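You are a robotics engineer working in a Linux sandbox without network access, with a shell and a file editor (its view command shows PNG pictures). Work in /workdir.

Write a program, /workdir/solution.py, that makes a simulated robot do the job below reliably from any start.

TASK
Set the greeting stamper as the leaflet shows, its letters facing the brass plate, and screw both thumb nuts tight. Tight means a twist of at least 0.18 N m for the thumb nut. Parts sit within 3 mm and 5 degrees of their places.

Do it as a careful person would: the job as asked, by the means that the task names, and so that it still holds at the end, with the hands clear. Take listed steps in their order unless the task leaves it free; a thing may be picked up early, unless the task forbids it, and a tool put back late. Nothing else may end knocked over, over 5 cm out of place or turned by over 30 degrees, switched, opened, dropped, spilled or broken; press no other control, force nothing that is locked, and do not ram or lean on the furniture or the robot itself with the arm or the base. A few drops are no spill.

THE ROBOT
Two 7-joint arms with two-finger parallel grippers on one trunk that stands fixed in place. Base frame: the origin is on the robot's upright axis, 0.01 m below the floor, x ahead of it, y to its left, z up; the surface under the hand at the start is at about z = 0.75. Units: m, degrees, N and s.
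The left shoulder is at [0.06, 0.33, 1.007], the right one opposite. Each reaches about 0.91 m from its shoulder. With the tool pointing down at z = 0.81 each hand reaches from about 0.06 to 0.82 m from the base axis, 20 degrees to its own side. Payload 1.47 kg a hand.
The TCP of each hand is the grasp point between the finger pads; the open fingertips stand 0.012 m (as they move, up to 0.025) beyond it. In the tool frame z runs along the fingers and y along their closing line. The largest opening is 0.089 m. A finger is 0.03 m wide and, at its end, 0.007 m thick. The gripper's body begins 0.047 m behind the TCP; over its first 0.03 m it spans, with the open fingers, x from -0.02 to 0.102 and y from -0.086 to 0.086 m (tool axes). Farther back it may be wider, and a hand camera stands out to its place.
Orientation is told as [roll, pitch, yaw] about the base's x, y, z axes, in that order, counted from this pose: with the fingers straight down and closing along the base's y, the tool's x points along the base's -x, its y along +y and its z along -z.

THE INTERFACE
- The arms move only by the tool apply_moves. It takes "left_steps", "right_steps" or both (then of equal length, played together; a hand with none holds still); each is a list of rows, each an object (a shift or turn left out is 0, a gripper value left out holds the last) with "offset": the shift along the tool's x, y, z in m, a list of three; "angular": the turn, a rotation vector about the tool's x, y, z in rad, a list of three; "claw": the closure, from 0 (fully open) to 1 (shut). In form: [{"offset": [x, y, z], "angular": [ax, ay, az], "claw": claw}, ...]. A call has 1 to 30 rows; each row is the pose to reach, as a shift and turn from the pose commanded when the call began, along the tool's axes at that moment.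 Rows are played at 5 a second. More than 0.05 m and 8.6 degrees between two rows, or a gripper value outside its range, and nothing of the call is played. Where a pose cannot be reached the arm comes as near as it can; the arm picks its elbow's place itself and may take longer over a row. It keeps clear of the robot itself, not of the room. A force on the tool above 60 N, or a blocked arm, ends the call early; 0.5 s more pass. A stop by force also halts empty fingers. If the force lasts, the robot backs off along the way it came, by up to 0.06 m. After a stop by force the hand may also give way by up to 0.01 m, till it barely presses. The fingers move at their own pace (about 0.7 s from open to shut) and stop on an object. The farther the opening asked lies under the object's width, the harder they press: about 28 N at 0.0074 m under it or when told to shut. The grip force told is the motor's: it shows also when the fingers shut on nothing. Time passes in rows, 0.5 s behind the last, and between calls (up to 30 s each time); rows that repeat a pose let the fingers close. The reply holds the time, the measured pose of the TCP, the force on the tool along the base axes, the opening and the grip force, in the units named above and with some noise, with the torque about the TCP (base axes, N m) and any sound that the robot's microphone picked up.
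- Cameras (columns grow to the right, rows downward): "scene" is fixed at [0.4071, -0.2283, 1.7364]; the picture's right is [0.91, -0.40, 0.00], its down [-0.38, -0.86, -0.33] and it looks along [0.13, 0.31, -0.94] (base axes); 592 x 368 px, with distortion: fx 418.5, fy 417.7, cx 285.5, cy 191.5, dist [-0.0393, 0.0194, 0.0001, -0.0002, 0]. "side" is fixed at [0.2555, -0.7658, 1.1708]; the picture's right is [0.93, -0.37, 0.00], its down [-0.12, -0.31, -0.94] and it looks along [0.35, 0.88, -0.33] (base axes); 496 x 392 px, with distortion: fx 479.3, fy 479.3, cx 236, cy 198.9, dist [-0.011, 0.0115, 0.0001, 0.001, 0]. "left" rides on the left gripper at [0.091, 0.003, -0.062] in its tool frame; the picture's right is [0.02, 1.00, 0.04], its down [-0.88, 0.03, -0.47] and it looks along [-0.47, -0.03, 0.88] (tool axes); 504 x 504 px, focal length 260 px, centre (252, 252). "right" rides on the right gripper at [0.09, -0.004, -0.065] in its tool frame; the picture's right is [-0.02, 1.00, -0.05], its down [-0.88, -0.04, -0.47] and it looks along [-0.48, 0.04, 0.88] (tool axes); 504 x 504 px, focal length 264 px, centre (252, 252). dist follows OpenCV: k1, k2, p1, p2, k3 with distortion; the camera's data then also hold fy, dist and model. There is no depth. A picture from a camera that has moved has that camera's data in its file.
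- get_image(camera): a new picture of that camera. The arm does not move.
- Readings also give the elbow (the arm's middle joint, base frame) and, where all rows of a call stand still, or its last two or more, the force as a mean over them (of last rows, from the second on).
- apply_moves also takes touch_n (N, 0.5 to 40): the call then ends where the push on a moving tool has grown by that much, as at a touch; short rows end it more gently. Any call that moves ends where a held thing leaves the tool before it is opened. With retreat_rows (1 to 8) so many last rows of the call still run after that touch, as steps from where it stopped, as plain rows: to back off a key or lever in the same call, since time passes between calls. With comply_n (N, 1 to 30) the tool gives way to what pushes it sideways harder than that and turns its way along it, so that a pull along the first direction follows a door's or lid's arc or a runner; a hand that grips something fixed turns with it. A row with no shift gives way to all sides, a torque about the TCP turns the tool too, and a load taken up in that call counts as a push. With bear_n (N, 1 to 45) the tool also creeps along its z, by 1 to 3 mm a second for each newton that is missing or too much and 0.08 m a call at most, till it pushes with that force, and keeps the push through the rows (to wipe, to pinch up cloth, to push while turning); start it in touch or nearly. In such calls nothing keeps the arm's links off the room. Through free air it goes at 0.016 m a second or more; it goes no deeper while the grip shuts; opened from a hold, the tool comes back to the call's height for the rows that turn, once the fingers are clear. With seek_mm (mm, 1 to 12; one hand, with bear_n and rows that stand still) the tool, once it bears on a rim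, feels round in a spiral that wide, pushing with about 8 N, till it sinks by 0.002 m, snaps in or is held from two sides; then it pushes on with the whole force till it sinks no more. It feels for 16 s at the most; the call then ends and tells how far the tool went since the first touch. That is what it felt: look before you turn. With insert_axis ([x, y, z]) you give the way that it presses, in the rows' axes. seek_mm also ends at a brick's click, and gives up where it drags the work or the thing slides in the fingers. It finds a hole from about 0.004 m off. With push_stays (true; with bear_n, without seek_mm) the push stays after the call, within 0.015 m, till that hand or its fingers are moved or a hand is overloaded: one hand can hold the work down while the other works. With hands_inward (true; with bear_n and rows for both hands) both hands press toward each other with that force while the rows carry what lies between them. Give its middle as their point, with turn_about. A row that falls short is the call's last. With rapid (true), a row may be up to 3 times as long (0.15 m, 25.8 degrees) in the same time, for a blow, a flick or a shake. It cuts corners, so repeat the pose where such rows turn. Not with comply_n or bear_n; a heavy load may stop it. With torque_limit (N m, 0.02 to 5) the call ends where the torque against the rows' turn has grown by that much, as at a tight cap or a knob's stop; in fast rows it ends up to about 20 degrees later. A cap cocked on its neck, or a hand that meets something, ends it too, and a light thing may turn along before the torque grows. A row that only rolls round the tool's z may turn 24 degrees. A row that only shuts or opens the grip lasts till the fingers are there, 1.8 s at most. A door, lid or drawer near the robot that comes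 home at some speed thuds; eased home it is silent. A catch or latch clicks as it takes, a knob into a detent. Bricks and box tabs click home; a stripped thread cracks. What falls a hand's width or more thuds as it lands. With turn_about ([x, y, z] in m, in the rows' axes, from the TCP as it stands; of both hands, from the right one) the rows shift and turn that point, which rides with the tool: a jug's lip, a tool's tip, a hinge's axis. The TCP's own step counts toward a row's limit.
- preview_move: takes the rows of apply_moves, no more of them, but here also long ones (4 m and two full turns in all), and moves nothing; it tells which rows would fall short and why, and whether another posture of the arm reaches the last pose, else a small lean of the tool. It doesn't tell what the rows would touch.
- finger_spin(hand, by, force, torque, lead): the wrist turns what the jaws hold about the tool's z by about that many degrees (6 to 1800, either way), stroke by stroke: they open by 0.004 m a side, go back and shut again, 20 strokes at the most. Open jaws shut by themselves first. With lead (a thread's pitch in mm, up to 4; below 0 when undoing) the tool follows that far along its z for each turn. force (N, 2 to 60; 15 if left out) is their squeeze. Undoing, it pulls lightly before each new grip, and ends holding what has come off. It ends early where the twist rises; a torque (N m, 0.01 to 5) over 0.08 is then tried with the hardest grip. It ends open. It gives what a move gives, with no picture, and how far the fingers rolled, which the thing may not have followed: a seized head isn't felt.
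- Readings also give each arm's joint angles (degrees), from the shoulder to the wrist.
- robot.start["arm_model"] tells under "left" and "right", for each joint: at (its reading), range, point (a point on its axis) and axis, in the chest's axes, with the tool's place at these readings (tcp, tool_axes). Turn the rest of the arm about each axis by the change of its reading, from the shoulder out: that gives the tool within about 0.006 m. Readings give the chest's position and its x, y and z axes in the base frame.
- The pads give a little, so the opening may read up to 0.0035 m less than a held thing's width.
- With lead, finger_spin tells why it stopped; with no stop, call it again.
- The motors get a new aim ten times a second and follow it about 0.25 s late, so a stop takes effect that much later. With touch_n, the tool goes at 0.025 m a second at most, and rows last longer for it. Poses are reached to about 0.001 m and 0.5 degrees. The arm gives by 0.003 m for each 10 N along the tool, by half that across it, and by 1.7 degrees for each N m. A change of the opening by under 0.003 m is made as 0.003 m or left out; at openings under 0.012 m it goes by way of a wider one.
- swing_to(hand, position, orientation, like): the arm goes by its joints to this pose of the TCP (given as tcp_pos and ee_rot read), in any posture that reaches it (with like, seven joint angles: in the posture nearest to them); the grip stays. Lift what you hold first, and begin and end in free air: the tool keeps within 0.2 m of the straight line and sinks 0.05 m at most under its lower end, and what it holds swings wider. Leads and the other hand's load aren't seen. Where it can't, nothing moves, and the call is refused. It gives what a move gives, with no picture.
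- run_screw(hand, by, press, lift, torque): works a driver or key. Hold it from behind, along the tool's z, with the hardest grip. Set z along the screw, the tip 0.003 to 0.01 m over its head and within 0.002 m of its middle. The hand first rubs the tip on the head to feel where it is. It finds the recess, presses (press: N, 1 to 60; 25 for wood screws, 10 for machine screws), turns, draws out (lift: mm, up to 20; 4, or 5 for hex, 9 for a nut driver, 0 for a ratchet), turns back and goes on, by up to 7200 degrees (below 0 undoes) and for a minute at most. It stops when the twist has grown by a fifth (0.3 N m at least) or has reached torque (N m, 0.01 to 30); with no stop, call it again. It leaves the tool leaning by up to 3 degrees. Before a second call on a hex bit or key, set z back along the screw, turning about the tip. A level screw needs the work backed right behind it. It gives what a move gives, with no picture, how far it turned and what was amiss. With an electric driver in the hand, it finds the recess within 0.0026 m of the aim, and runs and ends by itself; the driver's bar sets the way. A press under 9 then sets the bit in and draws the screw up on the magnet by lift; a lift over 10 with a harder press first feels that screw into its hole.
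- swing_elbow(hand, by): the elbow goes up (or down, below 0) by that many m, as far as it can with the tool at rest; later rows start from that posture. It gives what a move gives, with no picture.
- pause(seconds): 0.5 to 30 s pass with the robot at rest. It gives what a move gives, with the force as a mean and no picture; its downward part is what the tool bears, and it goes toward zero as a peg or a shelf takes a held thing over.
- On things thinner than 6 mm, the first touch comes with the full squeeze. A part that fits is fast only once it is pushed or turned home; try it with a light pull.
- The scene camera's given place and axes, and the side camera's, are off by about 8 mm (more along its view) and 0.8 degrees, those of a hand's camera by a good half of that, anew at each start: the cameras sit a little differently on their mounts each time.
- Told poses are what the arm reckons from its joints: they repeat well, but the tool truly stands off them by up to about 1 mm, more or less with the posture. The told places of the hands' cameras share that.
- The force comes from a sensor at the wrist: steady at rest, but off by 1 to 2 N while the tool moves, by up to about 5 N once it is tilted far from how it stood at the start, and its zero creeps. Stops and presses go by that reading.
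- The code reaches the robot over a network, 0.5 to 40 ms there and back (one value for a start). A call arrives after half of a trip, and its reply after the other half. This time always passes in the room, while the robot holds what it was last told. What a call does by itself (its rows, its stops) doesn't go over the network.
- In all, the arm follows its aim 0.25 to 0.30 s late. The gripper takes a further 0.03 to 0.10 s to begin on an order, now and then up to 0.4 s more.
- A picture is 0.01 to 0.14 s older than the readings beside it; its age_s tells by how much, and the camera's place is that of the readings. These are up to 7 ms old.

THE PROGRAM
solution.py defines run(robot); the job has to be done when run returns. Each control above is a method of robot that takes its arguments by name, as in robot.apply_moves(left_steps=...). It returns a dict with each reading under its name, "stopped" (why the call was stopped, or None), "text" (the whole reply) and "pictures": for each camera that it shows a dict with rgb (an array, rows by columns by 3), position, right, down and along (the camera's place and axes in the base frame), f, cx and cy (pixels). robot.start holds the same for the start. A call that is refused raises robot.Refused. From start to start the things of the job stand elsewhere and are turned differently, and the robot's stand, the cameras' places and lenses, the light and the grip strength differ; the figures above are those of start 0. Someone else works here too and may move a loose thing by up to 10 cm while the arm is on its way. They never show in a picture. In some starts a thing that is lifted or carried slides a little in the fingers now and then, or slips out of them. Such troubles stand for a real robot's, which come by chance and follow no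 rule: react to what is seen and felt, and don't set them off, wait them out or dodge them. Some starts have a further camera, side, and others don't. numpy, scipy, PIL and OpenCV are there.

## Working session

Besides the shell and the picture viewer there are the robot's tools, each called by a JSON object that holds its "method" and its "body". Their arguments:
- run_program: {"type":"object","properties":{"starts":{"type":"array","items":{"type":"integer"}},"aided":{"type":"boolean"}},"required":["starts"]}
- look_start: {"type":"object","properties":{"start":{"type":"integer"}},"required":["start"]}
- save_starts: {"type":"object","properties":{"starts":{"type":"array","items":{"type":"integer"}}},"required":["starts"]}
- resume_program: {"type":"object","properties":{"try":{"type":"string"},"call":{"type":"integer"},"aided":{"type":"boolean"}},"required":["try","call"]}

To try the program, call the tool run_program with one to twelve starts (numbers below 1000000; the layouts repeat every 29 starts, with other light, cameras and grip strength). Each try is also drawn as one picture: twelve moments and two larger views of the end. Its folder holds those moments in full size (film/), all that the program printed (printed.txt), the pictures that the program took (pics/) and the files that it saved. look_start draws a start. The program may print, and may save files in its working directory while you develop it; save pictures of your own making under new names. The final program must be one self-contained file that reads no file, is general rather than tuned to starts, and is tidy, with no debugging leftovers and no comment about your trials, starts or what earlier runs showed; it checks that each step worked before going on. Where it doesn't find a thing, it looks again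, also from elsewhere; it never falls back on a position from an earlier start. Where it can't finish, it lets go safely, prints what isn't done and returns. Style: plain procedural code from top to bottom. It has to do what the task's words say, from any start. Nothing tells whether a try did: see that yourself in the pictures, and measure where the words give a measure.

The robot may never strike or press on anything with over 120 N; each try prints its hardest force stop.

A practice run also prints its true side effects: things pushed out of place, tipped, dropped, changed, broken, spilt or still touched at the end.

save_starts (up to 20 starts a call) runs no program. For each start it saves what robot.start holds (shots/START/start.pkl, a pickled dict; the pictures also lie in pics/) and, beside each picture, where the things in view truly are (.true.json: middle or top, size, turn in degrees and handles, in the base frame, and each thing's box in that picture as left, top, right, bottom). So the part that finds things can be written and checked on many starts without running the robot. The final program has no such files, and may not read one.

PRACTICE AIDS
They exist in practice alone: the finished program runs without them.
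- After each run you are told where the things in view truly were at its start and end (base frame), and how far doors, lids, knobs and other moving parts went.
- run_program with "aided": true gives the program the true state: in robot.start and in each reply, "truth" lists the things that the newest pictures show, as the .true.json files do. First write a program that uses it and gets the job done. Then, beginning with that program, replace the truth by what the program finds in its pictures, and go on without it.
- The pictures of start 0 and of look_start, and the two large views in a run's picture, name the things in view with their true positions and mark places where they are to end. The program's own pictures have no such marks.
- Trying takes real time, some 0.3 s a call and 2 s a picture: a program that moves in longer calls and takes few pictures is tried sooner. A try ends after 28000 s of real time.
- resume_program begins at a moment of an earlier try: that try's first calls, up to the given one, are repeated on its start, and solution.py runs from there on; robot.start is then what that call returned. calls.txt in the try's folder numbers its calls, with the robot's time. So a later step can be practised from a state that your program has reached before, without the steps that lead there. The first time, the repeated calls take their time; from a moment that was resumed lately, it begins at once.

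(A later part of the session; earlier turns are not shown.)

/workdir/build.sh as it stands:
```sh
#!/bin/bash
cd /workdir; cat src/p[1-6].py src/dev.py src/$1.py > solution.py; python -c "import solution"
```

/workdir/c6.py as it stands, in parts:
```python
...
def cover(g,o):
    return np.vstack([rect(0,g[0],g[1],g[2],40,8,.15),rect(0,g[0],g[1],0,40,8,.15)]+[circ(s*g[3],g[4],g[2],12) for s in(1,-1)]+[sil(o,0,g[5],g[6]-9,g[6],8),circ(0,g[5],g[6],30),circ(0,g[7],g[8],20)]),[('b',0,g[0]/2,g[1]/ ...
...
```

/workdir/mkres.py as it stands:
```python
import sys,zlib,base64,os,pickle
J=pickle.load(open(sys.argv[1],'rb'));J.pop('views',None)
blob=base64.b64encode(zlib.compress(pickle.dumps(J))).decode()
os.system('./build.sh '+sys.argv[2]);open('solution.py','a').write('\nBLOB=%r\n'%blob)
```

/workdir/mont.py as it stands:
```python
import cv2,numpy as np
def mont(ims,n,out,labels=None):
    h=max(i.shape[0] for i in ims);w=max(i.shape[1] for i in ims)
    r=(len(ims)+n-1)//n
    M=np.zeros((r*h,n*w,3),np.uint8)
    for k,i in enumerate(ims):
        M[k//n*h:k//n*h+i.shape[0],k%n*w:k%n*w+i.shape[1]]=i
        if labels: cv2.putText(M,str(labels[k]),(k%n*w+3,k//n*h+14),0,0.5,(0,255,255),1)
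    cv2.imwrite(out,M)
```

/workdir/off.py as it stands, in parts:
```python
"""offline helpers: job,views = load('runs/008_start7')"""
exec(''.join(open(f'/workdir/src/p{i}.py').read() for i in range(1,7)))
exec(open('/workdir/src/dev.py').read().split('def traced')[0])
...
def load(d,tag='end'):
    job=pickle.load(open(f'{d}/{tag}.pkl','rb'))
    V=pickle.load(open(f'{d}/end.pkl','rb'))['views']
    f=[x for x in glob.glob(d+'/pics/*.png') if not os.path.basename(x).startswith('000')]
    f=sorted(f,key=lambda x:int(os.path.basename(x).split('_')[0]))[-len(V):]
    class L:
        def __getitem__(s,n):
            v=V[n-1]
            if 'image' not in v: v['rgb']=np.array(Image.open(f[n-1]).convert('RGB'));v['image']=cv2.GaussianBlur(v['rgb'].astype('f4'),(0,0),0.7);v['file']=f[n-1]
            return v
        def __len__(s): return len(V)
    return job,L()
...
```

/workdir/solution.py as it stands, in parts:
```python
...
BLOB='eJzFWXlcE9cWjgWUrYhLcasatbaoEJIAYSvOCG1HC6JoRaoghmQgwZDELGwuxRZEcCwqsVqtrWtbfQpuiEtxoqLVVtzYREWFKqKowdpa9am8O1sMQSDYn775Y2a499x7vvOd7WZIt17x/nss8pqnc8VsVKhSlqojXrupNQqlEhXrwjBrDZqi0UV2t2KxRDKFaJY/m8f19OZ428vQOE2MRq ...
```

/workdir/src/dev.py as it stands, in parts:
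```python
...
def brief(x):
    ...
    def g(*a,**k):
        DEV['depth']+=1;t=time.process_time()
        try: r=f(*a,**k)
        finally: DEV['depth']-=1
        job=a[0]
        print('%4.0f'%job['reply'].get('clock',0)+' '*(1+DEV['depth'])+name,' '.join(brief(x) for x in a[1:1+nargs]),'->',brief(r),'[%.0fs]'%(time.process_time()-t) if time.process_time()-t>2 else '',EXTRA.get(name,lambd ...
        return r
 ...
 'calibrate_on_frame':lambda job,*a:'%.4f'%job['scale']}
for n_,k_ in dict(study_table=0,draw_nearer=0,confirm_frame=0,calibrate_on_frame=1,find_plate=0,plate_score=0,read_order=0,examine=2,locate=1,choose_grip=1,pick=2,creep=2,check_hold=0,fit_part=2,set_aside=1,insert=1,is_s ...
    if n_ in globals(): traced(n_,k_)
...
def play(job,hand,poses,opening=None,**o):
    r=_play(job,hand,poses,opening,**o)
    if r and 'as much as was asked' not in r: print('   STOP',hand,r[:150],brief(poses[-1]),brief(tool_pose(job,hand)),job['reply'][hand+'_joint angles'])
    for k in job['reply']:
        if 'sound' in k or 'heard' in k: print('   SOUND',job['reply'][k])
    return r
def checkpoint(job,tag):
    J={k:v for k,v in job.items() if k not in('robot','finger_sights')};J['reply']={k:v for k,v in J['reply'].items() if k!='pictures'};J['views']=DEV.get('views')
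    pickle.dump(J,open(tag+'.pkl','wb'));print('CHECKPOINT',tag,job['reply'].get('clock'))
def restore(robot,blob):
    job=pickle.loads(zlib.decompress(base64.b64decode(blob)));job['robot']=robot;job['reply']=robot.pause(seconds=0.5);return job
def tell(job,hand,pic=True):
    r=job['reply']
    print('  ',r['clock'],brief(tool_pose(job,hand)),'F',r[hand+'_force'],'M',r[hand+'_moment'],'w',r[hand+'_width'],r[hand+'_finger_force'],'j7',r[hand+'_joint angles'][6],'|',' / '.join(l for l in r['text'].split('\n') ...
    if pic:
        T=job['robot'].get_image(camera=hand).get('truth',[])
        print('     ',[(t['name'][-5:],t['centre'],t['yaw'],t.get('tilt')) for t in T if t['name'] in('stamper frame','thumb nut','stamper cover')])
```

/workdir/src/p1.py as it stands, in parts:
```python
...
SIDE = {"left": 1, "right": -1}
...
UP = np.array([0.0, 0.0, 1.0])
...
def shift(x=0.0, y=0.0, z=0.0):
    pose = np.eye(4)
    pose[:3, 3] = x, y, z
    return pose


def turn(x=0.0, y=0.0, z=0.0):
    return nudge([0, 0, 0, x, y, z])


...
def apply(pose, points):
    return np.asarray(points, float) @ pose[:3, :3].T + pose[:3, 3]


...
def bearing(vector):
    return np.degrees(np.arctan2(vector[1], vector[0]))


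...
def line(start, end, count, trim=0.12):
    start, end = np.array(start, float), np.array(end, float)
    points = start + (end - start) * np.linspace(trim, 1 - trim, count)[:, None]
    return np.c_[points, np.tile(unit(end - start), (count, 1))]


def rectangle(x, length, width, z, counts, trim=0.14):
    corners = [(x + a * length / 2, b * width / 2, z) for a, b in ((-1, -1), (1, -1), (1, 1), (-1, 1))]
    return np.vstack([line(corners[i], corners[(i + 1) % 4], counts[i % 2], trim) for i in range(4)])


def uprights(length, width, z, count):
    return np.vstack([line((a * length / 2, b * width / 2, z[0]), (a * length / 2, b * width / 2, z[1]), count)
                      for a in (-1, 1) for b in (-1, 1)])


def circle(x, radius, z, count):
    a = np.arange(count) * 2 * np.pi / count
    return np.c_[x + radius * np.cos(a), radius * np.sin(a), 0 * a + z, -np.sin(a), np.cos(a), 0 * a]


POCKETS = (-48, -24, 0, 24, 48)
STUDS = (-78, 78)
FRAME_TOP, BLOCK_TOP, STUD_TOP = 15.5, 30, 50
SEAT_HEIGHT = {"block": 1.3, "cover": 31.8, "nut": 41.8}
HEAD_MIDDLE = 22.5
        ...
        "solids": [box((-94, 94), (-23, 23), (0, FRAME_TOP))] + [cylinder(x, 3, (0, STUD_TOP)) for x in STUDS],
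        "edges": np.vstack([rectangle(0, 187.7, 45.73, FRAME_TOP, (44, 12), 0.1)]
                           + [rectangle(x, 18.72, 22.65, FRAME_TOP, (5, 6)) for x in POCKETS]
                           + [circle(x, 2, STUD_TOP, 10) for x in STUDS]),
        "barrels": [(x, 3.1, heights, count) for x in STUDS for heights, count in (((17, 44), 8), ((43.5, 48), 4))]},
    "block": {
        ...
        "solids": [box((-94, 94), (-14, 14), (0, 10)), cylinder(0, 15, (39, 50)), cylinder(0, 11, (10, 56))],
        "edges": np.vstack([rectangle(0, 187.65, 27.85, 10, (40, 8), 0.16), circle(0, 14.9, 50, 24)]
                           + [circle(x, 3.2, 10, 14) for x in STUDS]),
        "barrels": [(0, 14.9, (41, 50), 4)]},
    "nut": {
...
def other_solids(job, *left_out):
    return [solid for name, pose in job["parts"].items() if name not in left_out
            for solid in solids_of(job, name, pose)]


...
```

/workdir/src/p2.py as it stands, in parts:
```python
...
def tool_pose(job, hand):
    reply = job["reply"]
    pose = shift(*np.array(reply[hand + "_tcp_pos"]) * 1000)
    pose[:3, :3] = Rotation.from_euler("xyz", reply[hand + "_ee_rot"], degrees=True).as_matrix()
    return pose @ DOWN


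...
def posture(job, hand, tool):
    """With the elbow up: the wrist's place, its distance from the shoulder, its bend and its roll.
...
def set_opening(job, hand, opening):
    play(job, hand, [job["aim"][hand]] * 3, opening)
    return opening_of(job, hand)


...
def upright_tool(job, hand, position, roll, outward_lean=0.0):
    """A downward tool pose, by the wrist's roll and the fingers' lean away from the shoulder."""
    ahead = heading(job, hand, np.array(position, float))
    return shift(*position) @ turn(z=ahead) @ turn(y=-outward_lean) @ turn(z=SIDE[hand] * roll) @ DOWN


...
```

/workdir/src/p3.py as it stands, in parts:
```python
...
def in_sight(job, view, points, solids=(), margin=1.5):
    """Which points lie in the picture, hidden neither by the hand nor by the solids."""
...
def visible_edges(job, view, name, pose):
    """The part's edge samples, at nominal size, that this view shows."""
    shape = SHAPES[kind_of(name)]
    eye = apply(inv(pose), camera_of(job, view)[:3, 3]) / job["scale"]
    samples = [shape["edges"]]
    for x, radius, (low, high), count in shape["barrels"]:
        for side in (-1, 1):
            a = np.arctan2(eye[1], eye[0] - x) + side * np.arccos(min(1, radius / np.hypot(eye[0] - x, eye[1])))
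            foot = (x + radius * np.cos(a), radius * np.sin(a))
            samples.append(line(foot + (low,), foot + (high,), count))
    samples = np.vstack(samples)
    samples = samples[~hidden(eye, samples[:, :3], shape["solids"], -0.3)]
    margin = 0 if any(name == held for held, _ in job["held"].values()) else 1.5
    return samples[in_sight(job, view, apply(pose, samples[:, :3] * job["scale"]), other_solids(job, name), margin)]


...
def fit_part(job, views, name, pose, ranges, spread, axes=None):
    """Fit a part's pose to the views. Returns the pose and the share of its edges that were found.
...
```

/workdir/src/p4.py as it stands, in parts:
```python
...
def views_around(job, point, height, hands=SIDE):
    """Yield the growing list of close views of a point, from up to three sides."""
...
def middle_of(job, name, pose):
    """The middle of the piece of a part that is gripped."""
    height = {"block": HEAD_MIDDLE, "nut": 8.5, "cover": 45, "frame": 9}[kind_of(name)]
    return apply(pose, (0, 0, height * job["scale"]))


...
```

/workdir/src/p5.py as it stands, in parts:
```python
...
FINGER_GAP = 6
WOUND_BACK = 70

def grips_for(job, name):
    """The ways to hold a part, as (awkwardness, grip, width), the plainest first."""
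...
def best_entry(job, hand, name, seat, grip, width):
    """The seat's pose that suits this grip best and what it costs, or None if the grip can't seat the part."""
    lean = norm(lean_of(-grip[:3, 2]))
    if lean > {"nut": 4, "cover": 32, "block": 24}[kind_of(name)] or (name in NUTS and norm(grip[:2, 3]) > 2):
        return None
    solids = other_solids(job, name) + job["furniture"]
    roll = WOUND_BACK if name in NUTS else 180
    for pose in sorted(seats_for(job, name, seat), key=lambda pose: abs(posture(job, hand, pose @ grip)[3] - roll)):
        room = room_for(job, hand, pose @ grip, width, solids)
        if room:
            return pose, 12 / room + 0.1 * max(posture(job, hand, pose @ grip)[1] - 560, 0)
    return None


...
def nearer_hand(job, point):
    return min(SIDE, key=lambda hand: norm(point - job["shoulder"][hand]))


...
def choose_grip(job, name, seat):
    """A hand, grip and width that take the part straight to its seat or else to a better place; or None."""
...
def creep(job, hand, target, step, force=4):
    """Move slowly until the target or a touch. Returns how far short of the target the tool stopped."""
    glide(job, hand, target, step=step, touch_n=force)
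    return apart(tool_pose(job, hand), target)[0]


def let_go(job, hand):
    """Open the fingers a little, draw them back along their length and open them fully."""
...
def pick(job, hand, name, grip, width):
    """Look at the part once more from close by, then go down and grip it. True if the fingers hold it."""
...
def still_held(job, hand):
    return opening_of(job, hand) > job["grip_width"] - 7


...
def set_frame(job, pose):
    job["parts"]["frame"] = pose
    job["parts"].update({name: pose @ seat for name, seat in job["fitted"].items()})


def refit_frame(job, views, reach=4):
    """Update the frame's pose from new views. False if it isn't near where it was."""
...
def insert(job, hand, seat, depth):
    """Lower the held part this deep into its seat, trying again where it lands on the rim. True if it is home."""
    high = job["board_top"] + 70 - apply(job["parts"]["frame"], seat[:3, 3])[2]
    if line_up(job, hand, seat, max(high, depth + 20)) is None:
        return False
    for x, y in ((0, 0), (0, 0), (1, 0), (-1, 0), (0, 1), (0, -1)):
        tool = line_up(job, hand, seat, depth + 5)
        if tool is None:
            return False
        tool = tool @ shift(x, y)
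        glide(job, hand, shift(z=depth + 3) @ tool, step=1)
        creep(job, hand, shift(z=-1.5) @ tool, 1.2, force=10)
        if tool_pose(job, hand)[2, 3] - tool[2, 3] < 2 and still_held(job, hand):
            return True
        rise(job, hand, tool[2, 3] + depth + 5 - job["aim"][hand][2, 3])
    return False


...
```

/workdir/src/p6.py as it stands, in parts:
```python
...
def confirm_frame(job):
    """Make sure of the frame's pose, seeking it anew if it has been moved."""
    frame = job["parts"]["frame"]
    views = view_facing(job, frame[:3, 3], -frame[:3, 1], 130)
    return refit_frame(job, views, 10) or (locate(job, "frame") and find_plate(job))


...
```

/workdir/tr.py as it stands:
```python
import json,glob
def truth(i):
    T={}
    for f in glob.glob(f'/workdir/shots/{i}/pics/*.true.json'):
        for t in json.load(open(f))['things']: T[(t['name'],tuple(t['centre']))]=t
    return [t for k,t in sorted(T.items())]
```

View /workdir/v/a.png

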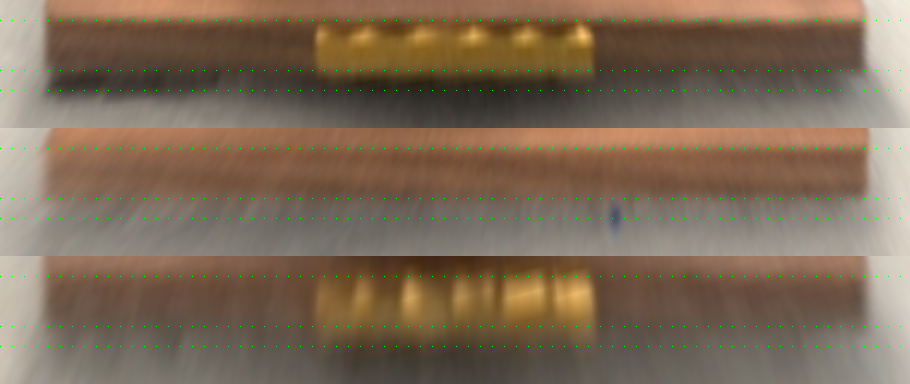

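```bash
cd /workdir && python - <<'EOF'
s=open('src/p1.py').read()
old=s[s.index("def rectangle("):s.index("def uprights(")]
s=s.replace(old,'''def rectangle(x, length, width, z, counts, trims=(0.14, 0.14)):
    corners = [(x + a * length / 2, b * width / 2, z) for a, b in ((-1, -1), (1, -1), (1, 1), (-1, 1))]
    return np.vstack([line(corners[i], corners[(i + 1) % 4], counts[i % 2], trims[i % 2]) for i in range(4)])


''')
old=s[s.index('''        "edges": np.vstack([rectangle(0, 187.7'''):s.index('''        "barrels": [(x, 3.1, heights''')]
s=s.replace(old,'''        "edges": np.vstack([rectangle(0, 187.7, 45.73, FRAME_TOP, (44, 12), (0.04, 0.14)),
                            rectangle(0, 187.7, 46.1, 4.5, (0, 8))]
                           + [line((a * 34, b * 23.05, 4.5), (a * 86, b * 23.05, 4.5), 14, 0)
                              for a in (-1, 1) for b in (-1, 1)]
                           + [rectangle(x, 18.72, 22.65, FRAME_TOP, (5, 6)) for x in POCKETS]
                           + [circle(x * 1.002, 2, 49.7, 10) for x in STUDS]),
''')
old=s[s.index('''        "edges": np.vstack([rectangle(0, 187.65'''):s.index('''        "barrels": [(0, 14.9''')]
s=s.replace(old,'''        "edges": np.vstack([rectangle(0, 187.65, 27.9, z, (36, 8), (0.04, 0.2)) for z in (0.1, 10)]
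                           + [circle(x, 3.2, 10, 14) for x in STUDS] + [circle(0, 14.9, 50, 24)]),
''')
s=s.replace('''SEAT_HEIGHT = {"block": 1.3, "cover": 31.8, "nut": 41.8}''','''BLOCK_SEAT, COVER_SEAT, NUT_SEAT, THREAD_START = 1.3, 31.8, 42, 47.6''')
open('src/p1.py','w').write(s)

s=open('src/p3.py').read()
s=s.replace('''    """The part's edge samples, at nominal size, that this view shows."""''','''    """The part's edge samples, at nominal size, that this view shows. A fitted cover's count as the frame's."""''')
s=s.replace('''    return samples[in_sight(job, view, apply(pose, samples[:, :3] * job["scale"]), other_solids(job, name), margin)]''',
'''    samples = samples[in_sight(job, view, apply(pose, samples[:, :3] * job["scale"]), other_solids(job, name), margin)]
    if name == "frame" and "cover" in job["fitted"]:
        on_cover = visible_edges(job, view, "cover", pose @ job["fitted"]["cover"])
        samples = np.vstack([samples, on_cover + [0, 0, COVER_SEAT, 0, 0, 0]])
    return samples''')
open('src/p3.py','w').write(s)

s=open('src/p5.py').read()
s=s.replace('''        creep(job, hand, shift(z=-1.5) @ tool, 1.2, force=10)
        if tool_pose(job, hand)[2, 3] - tool[2, 3] < 2 and''','''        creep(job, hand, shift(z=-1.5) @ tool, min(depth / 4, 1.2), force=10)
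        if tool_pose(job, hand)[2, 3] - tool[2, 3] < 1.4 and''')
open('src/p5.py','w').write(s)
EOF
cat > src/p5b.py <<'EOF'
# ---------------------------------------------------------------- turning the nuts

THREAD_PITCH = 1.0
STROKE = 216


def take_nut(job, name):
    """Grip a nut on its stud with the wrist wound back. Returns the hand, or None."""
    pose = job["parts"][name]
    hand = nearer_hand(job, pose[:3, 3])
    _, grip, width = grips_for(job, name)[0]
    tool = upright_tool(job, hand, apply(pose, grip[:3, 3]) + 0.7 * UP, WOUND_BACK)
    return hand if pick(job, hand, name, inv(pose) @ tool, width) else None


def wind_back(job, hand, place):
    """Let go of the nut, roll the wrist back and grip again. True if the nut is still there."""
    set_opening(job, hand, job["grip_width"] + 2 * FINGER_GAP)
    start = upright_tool(job, hand, place, WOUND_BACK if hand == "right" else 360 - WOUND_BACK)
    ahead = (bearing((inv(start) @ job["aim"][hand])[:3, 0]) + 60) % 360 - 60
    play(job, hand, [start @ turn(z=angle) for angle in np.linspace(ahead, 0, 2 + int(abs(ahead) / 22))])
    set_opening(job, hand, job["grip_width"] - 12)
    return still_held(job, hand)


def stroke(job, hand, angle, step, press, **options):
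    """Turn the nut clockwise, bearing down so that the frame stays put. Returns the angle reached."""
    start = job["aim"][hand]
    angles = np.r_[0, 0, 0, np.linspace(0, angle, 1 + int(np.ceil(angle / step)))]
    play(job, hand, [start @ turn(z=a) for a in angles], bear_n=press, **options)
    return (bearing((inv(start) @ tool_pose(job, hand))[:3, 0]) + 60) % 360 - 60


def spin_nut(job, hand, angle, step, press, torque):
    """Turn the held nut on, stroke by stroke. Returns "turned", "resists" or "lost"."""
    place = job["aim"][hand][:3, 3].copy()
    count = int(np.ceil(angle / min(STROKE, 26 * step)))
    for index in range(count):
        if index and not wind_back(job, hand, place):
            return "lost"
        place[2] -= THREAD_PITCH * stroke(job, hand, angle / count, step, press, torque_limit=torque) / 360
        if job["reply"]["stopped"]:
            return "resists" if still_held(job, hand) else "lost"
    return "turned"


def measure_nut(job, name):
    """Look from two sides how far the nut stands above its seat on the level cover. None if it isn't on its stud."""
    expected = job["parts"][name]
    for views in views_around(job, middle_of(job, name, expected), 55):
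        if len(views) > 1:
            pose, quality = fit_part(job, views, name, expected, (4, 4, 5, 0, 0, 0), (9, 9, 9, 0, 0, 0))
            if quality > 0.5 and (refit_frame(job, views) or confirm_frame(job)):
                found = (inv(job["parts"]["frame"]) @ pose)[:3, 3]
                if norm(found[:2] - job["fitted"][name][:2, 3]) < 2:
                    job["fitted"][name] = shift(job["fitted"][name][0, 3], 0, found[2])
                    set_frame(job, job["parts"]["frame"])
                    return found[2] - NUT_SEAT * job["scale"]
    return None


EOF
sed -i 's#src/p\[1-6\].py#src/p[1-5].py src/p5b.py src/p6.py#' build.sh
sed -i "s#for i in range(1,7)))#for i in (1,2,3,4,5,'5b',6)))#" off.py
sed -i 's/dict(study_table=0,/dict(study_table=0,measure_nut=1,spin_nut=5,/' src/dev.py
python - <<'EOF'
from off import *
job,V=load('runs/009_start7','located')
for h in SIDE:
    t=upright_tool(job,h,(600,0,800),70);print(h,posture(job,h,t)[3],posture(job,h,t@turn(z=30))[3])
job,V=load('runs/016_start7')
job['fitted']['cover']=shift(z=31.8*job['scale'])
for n in (2,4,5):
  for d in ((0,0),(2,1),(-3,2)):
    set_frame(job,shift(668+d[0],-134.6+d[1],753)@turn(z=72.2))
    if n>2: job['parts']['second nut']=V[n]['tool']@job['held']['right'][1]
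    print(n,brief(fit_part(job,[V[n]],'frame',job['parts']['frame'],(4,4,0,0,0,2.8),(10,10,1,0,0,10))))
EOF
```

```text
left 70.0 40.00000000000001
right 70.0 99.99999999999999
2 (<665.4 -132.8 753.0 ^-0.0,-0.0 y70.3> 0.12)
2 (<665.4 -132.8 753.1 ^-0.0,-0.0 y70.4> 0.11)
2 (<665.4 -132.8 753.0 ^-0.0,-0.0 y70.5> 0.10)
4 (<662.7 -133.3 752.8 ^-0.0,-0.0 y74.1> 0.05)
4 (<666.5 -133.2 753.0 ^0.0,-0.0 y74.2> 0.04)
4 (<662.3 -131.3 753.0 ^-0.0,0.0 y74.0> 0.05)
5 (<671.5 -136.5 753.1 ^0.0,0.0 y69.3> 0.05)
5 (<674.2 -139.0 753.1 ^0.0,0.0 y71.4> 0.06)
5 (<668.8 -135.1 753.1 ^0.0,0.0 y71.7> 0.05)
```

```bash
cd /workdir && sed -i 's/^WOUND_BACK = 70/WOUND_BACK = {"left": 290, "right": 70}/; s/roll = WOUND_BACK if/roll = WOUND_BACK[hand] if/' src/p5.py && sed -i 's/0.7 \* UP, WOUND_BACK)/0.7 * UP, WOUND_BACK[hand])/; s/WOUND_BACK if hand == "right" else 360 - WOUND_BACK/WOUND_BACK[hand]/' src/p5b.py && python - <<'EOF'
s=open('off.py').read()
s=s.replace("[0]))[-len(V):]","""[0]))
    import json
    pos=[np.array(json.load(open(x[:-4]+'.json'))['position'])*1000 for x in f];g=[];k=0
    for v in V:
        c=(v['tool']@job['told_camera'][v['hand']])[:3,3]
        while norm(pos[k]-c)>0.15: k+=1
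        g.append(f[k]);k+=1
    f=g""")
open('off.py','w').write(s)
EOF
python - <<'EOF'
from off import *
job,V=load('runs/016_start7')
for n in (2,4,5):
  for d in ((0,0),(2,1),(-3,2)):
    set_frame(job,shift(668+d[0],-134.6+d[1],753)@turn(z=72.2))
    if n>2: job['parts']['second nut']=V[n]['tool']@job['held']['right'][1]
    print(n,brief(fit_part(job,[V[n]],'frame',job['parts']['frame'],(4,4,0,0,0,2.8),(10,10,1,0,0,10))))
EOF
```

```text
2 (<667.8 -135.4 753.8 ^-0.0,-0.0 y72.2> 0.83)
2 (<667.8 -135.4 753.7 ^-0.0,-0.0 y72.2> 0.80)
2 (<667.8 -135.3 753.6 ^0.0,-0.0 y72.2> 0.79)
4 (<667.8 -134.3 753.3 ^0.0,-0.0 y72.1> 0.66)
4 (<667.8 -134.3 753.4 ^0.0,-0.0 y72.1> 0.66)
4 (<667.8 -134.3 753.3 ^0.0,-0.0 y72.1> 0.68)
5 (<667.9 -134.3 752.4 ^-0.0,-0.0 y72.1> 0.66)
5 (<667.9 -134.3 752.5 ^0.0,-0.0 y72.1> 0.66)
5 (<668.0 -134.4 752.3 ^0.0,-0.0 y72.1> 0.66)
```

```bash
cd /workdir && grep -n -E " 10(66|65)\.[0-9] s" runs/016_start7/calls.txt; cat > src/x3.py <<'EOF'
def run(robot):
    job=restore(robot,BLOB);s=job['scale'];hand='right'
    try:
        job['aim'][hand]=tool_pose(job,hand);job['held']={}
        job['fitted']['first nut']=shift(-78*s,0,43*s);set_frame(job,shift(668.1,-134.6,753)@turn(z=72.2))
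        measure_nut(job,'first nut')
        name='second nut';seat=shift(78*s,0,THREAD_START*s)
        hand,grip,width=choose_grip(job,name,seat)
        assert pick(job,hand,name,grip,width)
        assert insert(job,hand,seat,2.4*s)
        tell(job,hand)
        assert spin_nut(job,hand,4.2*360,18,6,0.12)=='turned'
        tell(job,hand)
        let_go(job,hand);job['fitted'][name]=seat
        measure_nut(job,name)
    finally: checkpoint(job,'end')
EOF
python mkres.py runs/011_start7/end.pkl x3
```

```text
576:576 1065.0 s apply_moves
577:577 1066.0 s pause
578:578 1066.0 s get_image
```

{"method": "resume_program", "body": {"try": "016_start7", "call": 578, "aided": true}}

```text
start 7: the program crashed; ended at 1128 s after 33 calls; force stops 0; side effects: gs cover is still touched; gs nut1 is still touched; picture: runs/017_start7/film.png
truly, at the start (base frame, m): stamper frame middle [0.673, -0.124, 0.779], turned 87.0 degrees; red type block middle [0.512, -0.239, 0.769], turned -118.0 degrees; purple type block middle [0.582, 0.062, 0.769], turned 144.0 degrees; blue type block middle [0.495, -0.163, 0.764], turned 81.0 degrees; orange type block middle [0.498, -0.317, 0.769], turned 125.0 degrees; green type block middle [0.676, 0.062, 0.769], turned -153.0 degrees; stamper cover middle [0.768, -0.14, 0.783], turned -92.0 degrees; thumb nut middle [0.669, -0.277, 0.76], turned 121.0 degrees; thumb nut middle [0.705, -0.472, 0.76], turned -112.0 degrees; stamper parts board middle [0.67, -0.198, 0.75], turned -100.0 degrees
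truly, at the end (base frame, m): stamper frame middle [0.666, -0.134, 0.779], turned 72.0 degrees; red type block middle [0.651, -0.182, 0.771], turned 72.0 degrees; purple type block middle [0.658, -0.158, 0.771], turned 72.0 degrees; blue type block middle [0.666, -0.134, 0.771], turned 72.0 degrees; orange type block middle [0.674, -0.11, 0.771], turned 73.0 degrees; green type block middle [0.681, -0.086, 0.771], turned 73.0 degrees; stamper cover middle [0.666, -0.134, 0.816], turned 72.0 degrees; thumb nut middle [0.641, -0.212, 0.805], turned -120.0 degrees; thumb nut middle [0.691, -0.056, 0.808], turned 179.0 degrees; stamper parts board middle [0.67, -0.198, 0.75], turned -100.0 degrees; stamper leaflet middle [0.933, -0.247, 0.88], turned -100.0 degrees; painted t-shirt middle [0.73, 0.371, 0.779], its own corners (two of the hem, then the upper outer ends) [[0.809, 0.361, 0.749], [0.736, 0.366, 0.749], [0.7, 0.476, 0.749], [0.77, 0.285, 0.749]], the middle of its top edge [0.652, 0.408, 0.753], 20% lying open
-> (<643.1 -212.3 797.4 ^-0.0,0.0 y72.2> 0.85)  
1077  fit_part (view1 view2) frame -> (<667.5 -135.5 753.6 ^0.0,-0.0 y72.2> 0.76)  
1077 measure_nut first nut -> -0.03  
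1077 choose_grip second nut -> (right <0.0 0.0 29.0 v-0.0,0.0 y-165.0> 27.11)  
1083  fit_part (view3) second nut -> (<705.7 -471.1 752.9 ^0.0,-0.0 y0.0> 0.84)  
1089  creep right <705.7 -471.1 781.9 v0.0,-0.0 y-165.0> -> 0.86  <706.5 -471.2 781.6 v-0.1,-0.0 y-164.9>[-0.5, 0.1, -0.6]
1090 pick right second nut -> True  (second nut <-0.8 -0.1 28.8 v-0.0,0.0 y-165.0>) w26.7
1098   fit_part (view4) second nut -> (<692.8 -58.0 824.4 ^-0.1,-0.2 y122.1> 0.93)  
1098   fit_part (view4) second nut -> (<692.5 -57.7 824.6 ^0.6,0.5 y122.1> 0.95)  
1098  check_hold  -> True  <-0.8 -0.1 28.8 v0.0,0.0 y-165.0> w26.7
1098  fit_part (view4) frame -> (<667.8 -134.1 753.5 ^0.0,-0.0 y72.1> 0.63)  
1101   fit_part (view5) second nut -> (<693.3 -56.4 809.6 ^-0.1,-0.2 y122.1> 0.92)  
1101   fit_part (view5) second nut -> (<692.8 -56.0 809.9 ^0.6,0.5 y122.1> 0.92)  
1101  check_hold  -> True  <-0.8 -0.1 28.8 v0.0,0.0 y-165.0> w26.7
1101  fit_part (view5) frame -> (<667.7 -134.3 753.2 ^0.0,-0.0 y72.1> 0.62)  
1105  creep right <692.1 -56.3 830.1 v-0.0,-0.0 y-42.9> -> 1.29  <691.9 -55.5 831.1 v-0.1,-0.1 y-42.9>[-0.1, 0.4, 1.4]
1105 insert right -> True  
   1105.0 <691.9 -55.5 831.1 v-0.1,-0.1 y-42.9> F [-0.1, 0.4, 1.4] M [-0.02, 0.03, 0.0] w 0.0267 27.6 j7 -105.0 | 
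      [('frame', [0.668, -0.134, 0.779], 72.0, 0), ('cover', [0.667, -0.135, 0.816], 72.0, 0), ('b nut', [0.643, -0.212, 0.805], -120.0, 0), ('b nut', [0.693, -0.057, 0.809], 10.0, 0)]
   STOP right fell short <692.1 -56.2 829.0 v-0.0,0.0 y-46.6> <691.1 -53.1 823.3 v0.0,0.4 y-46.3> [11.6, 56.8, 22.9, 58.0, -20.1, 69.1, -101.5]
   STOP right stopped in row 12 (right hand): the torque grew by the amount asked; the commanded pose is now the measured one <691.0 -53.1 823.2 v0.0,0.0 y97.4> <694.2 -54.7 822.0 v0.2,-0.4 y-166.1> [22.2, 54.5, 2.2, 59.2, -1.9, 66.0, 10.4]
1128 spin_nut right 1512.00 18 6 0.12 -> resists  
CHECKPOINT end 1128.2
Traceback (most recent call last):
  File "solution.py", line 1619, in run
    assert spin_nut(job,hand,4.2*360,18,6,0.12)=='turned'
           ^^^^^^^^^^^^^^^^^^^^^^^^^^^^^^^^^^^^^^^^^^^^^^
AssertionError
```

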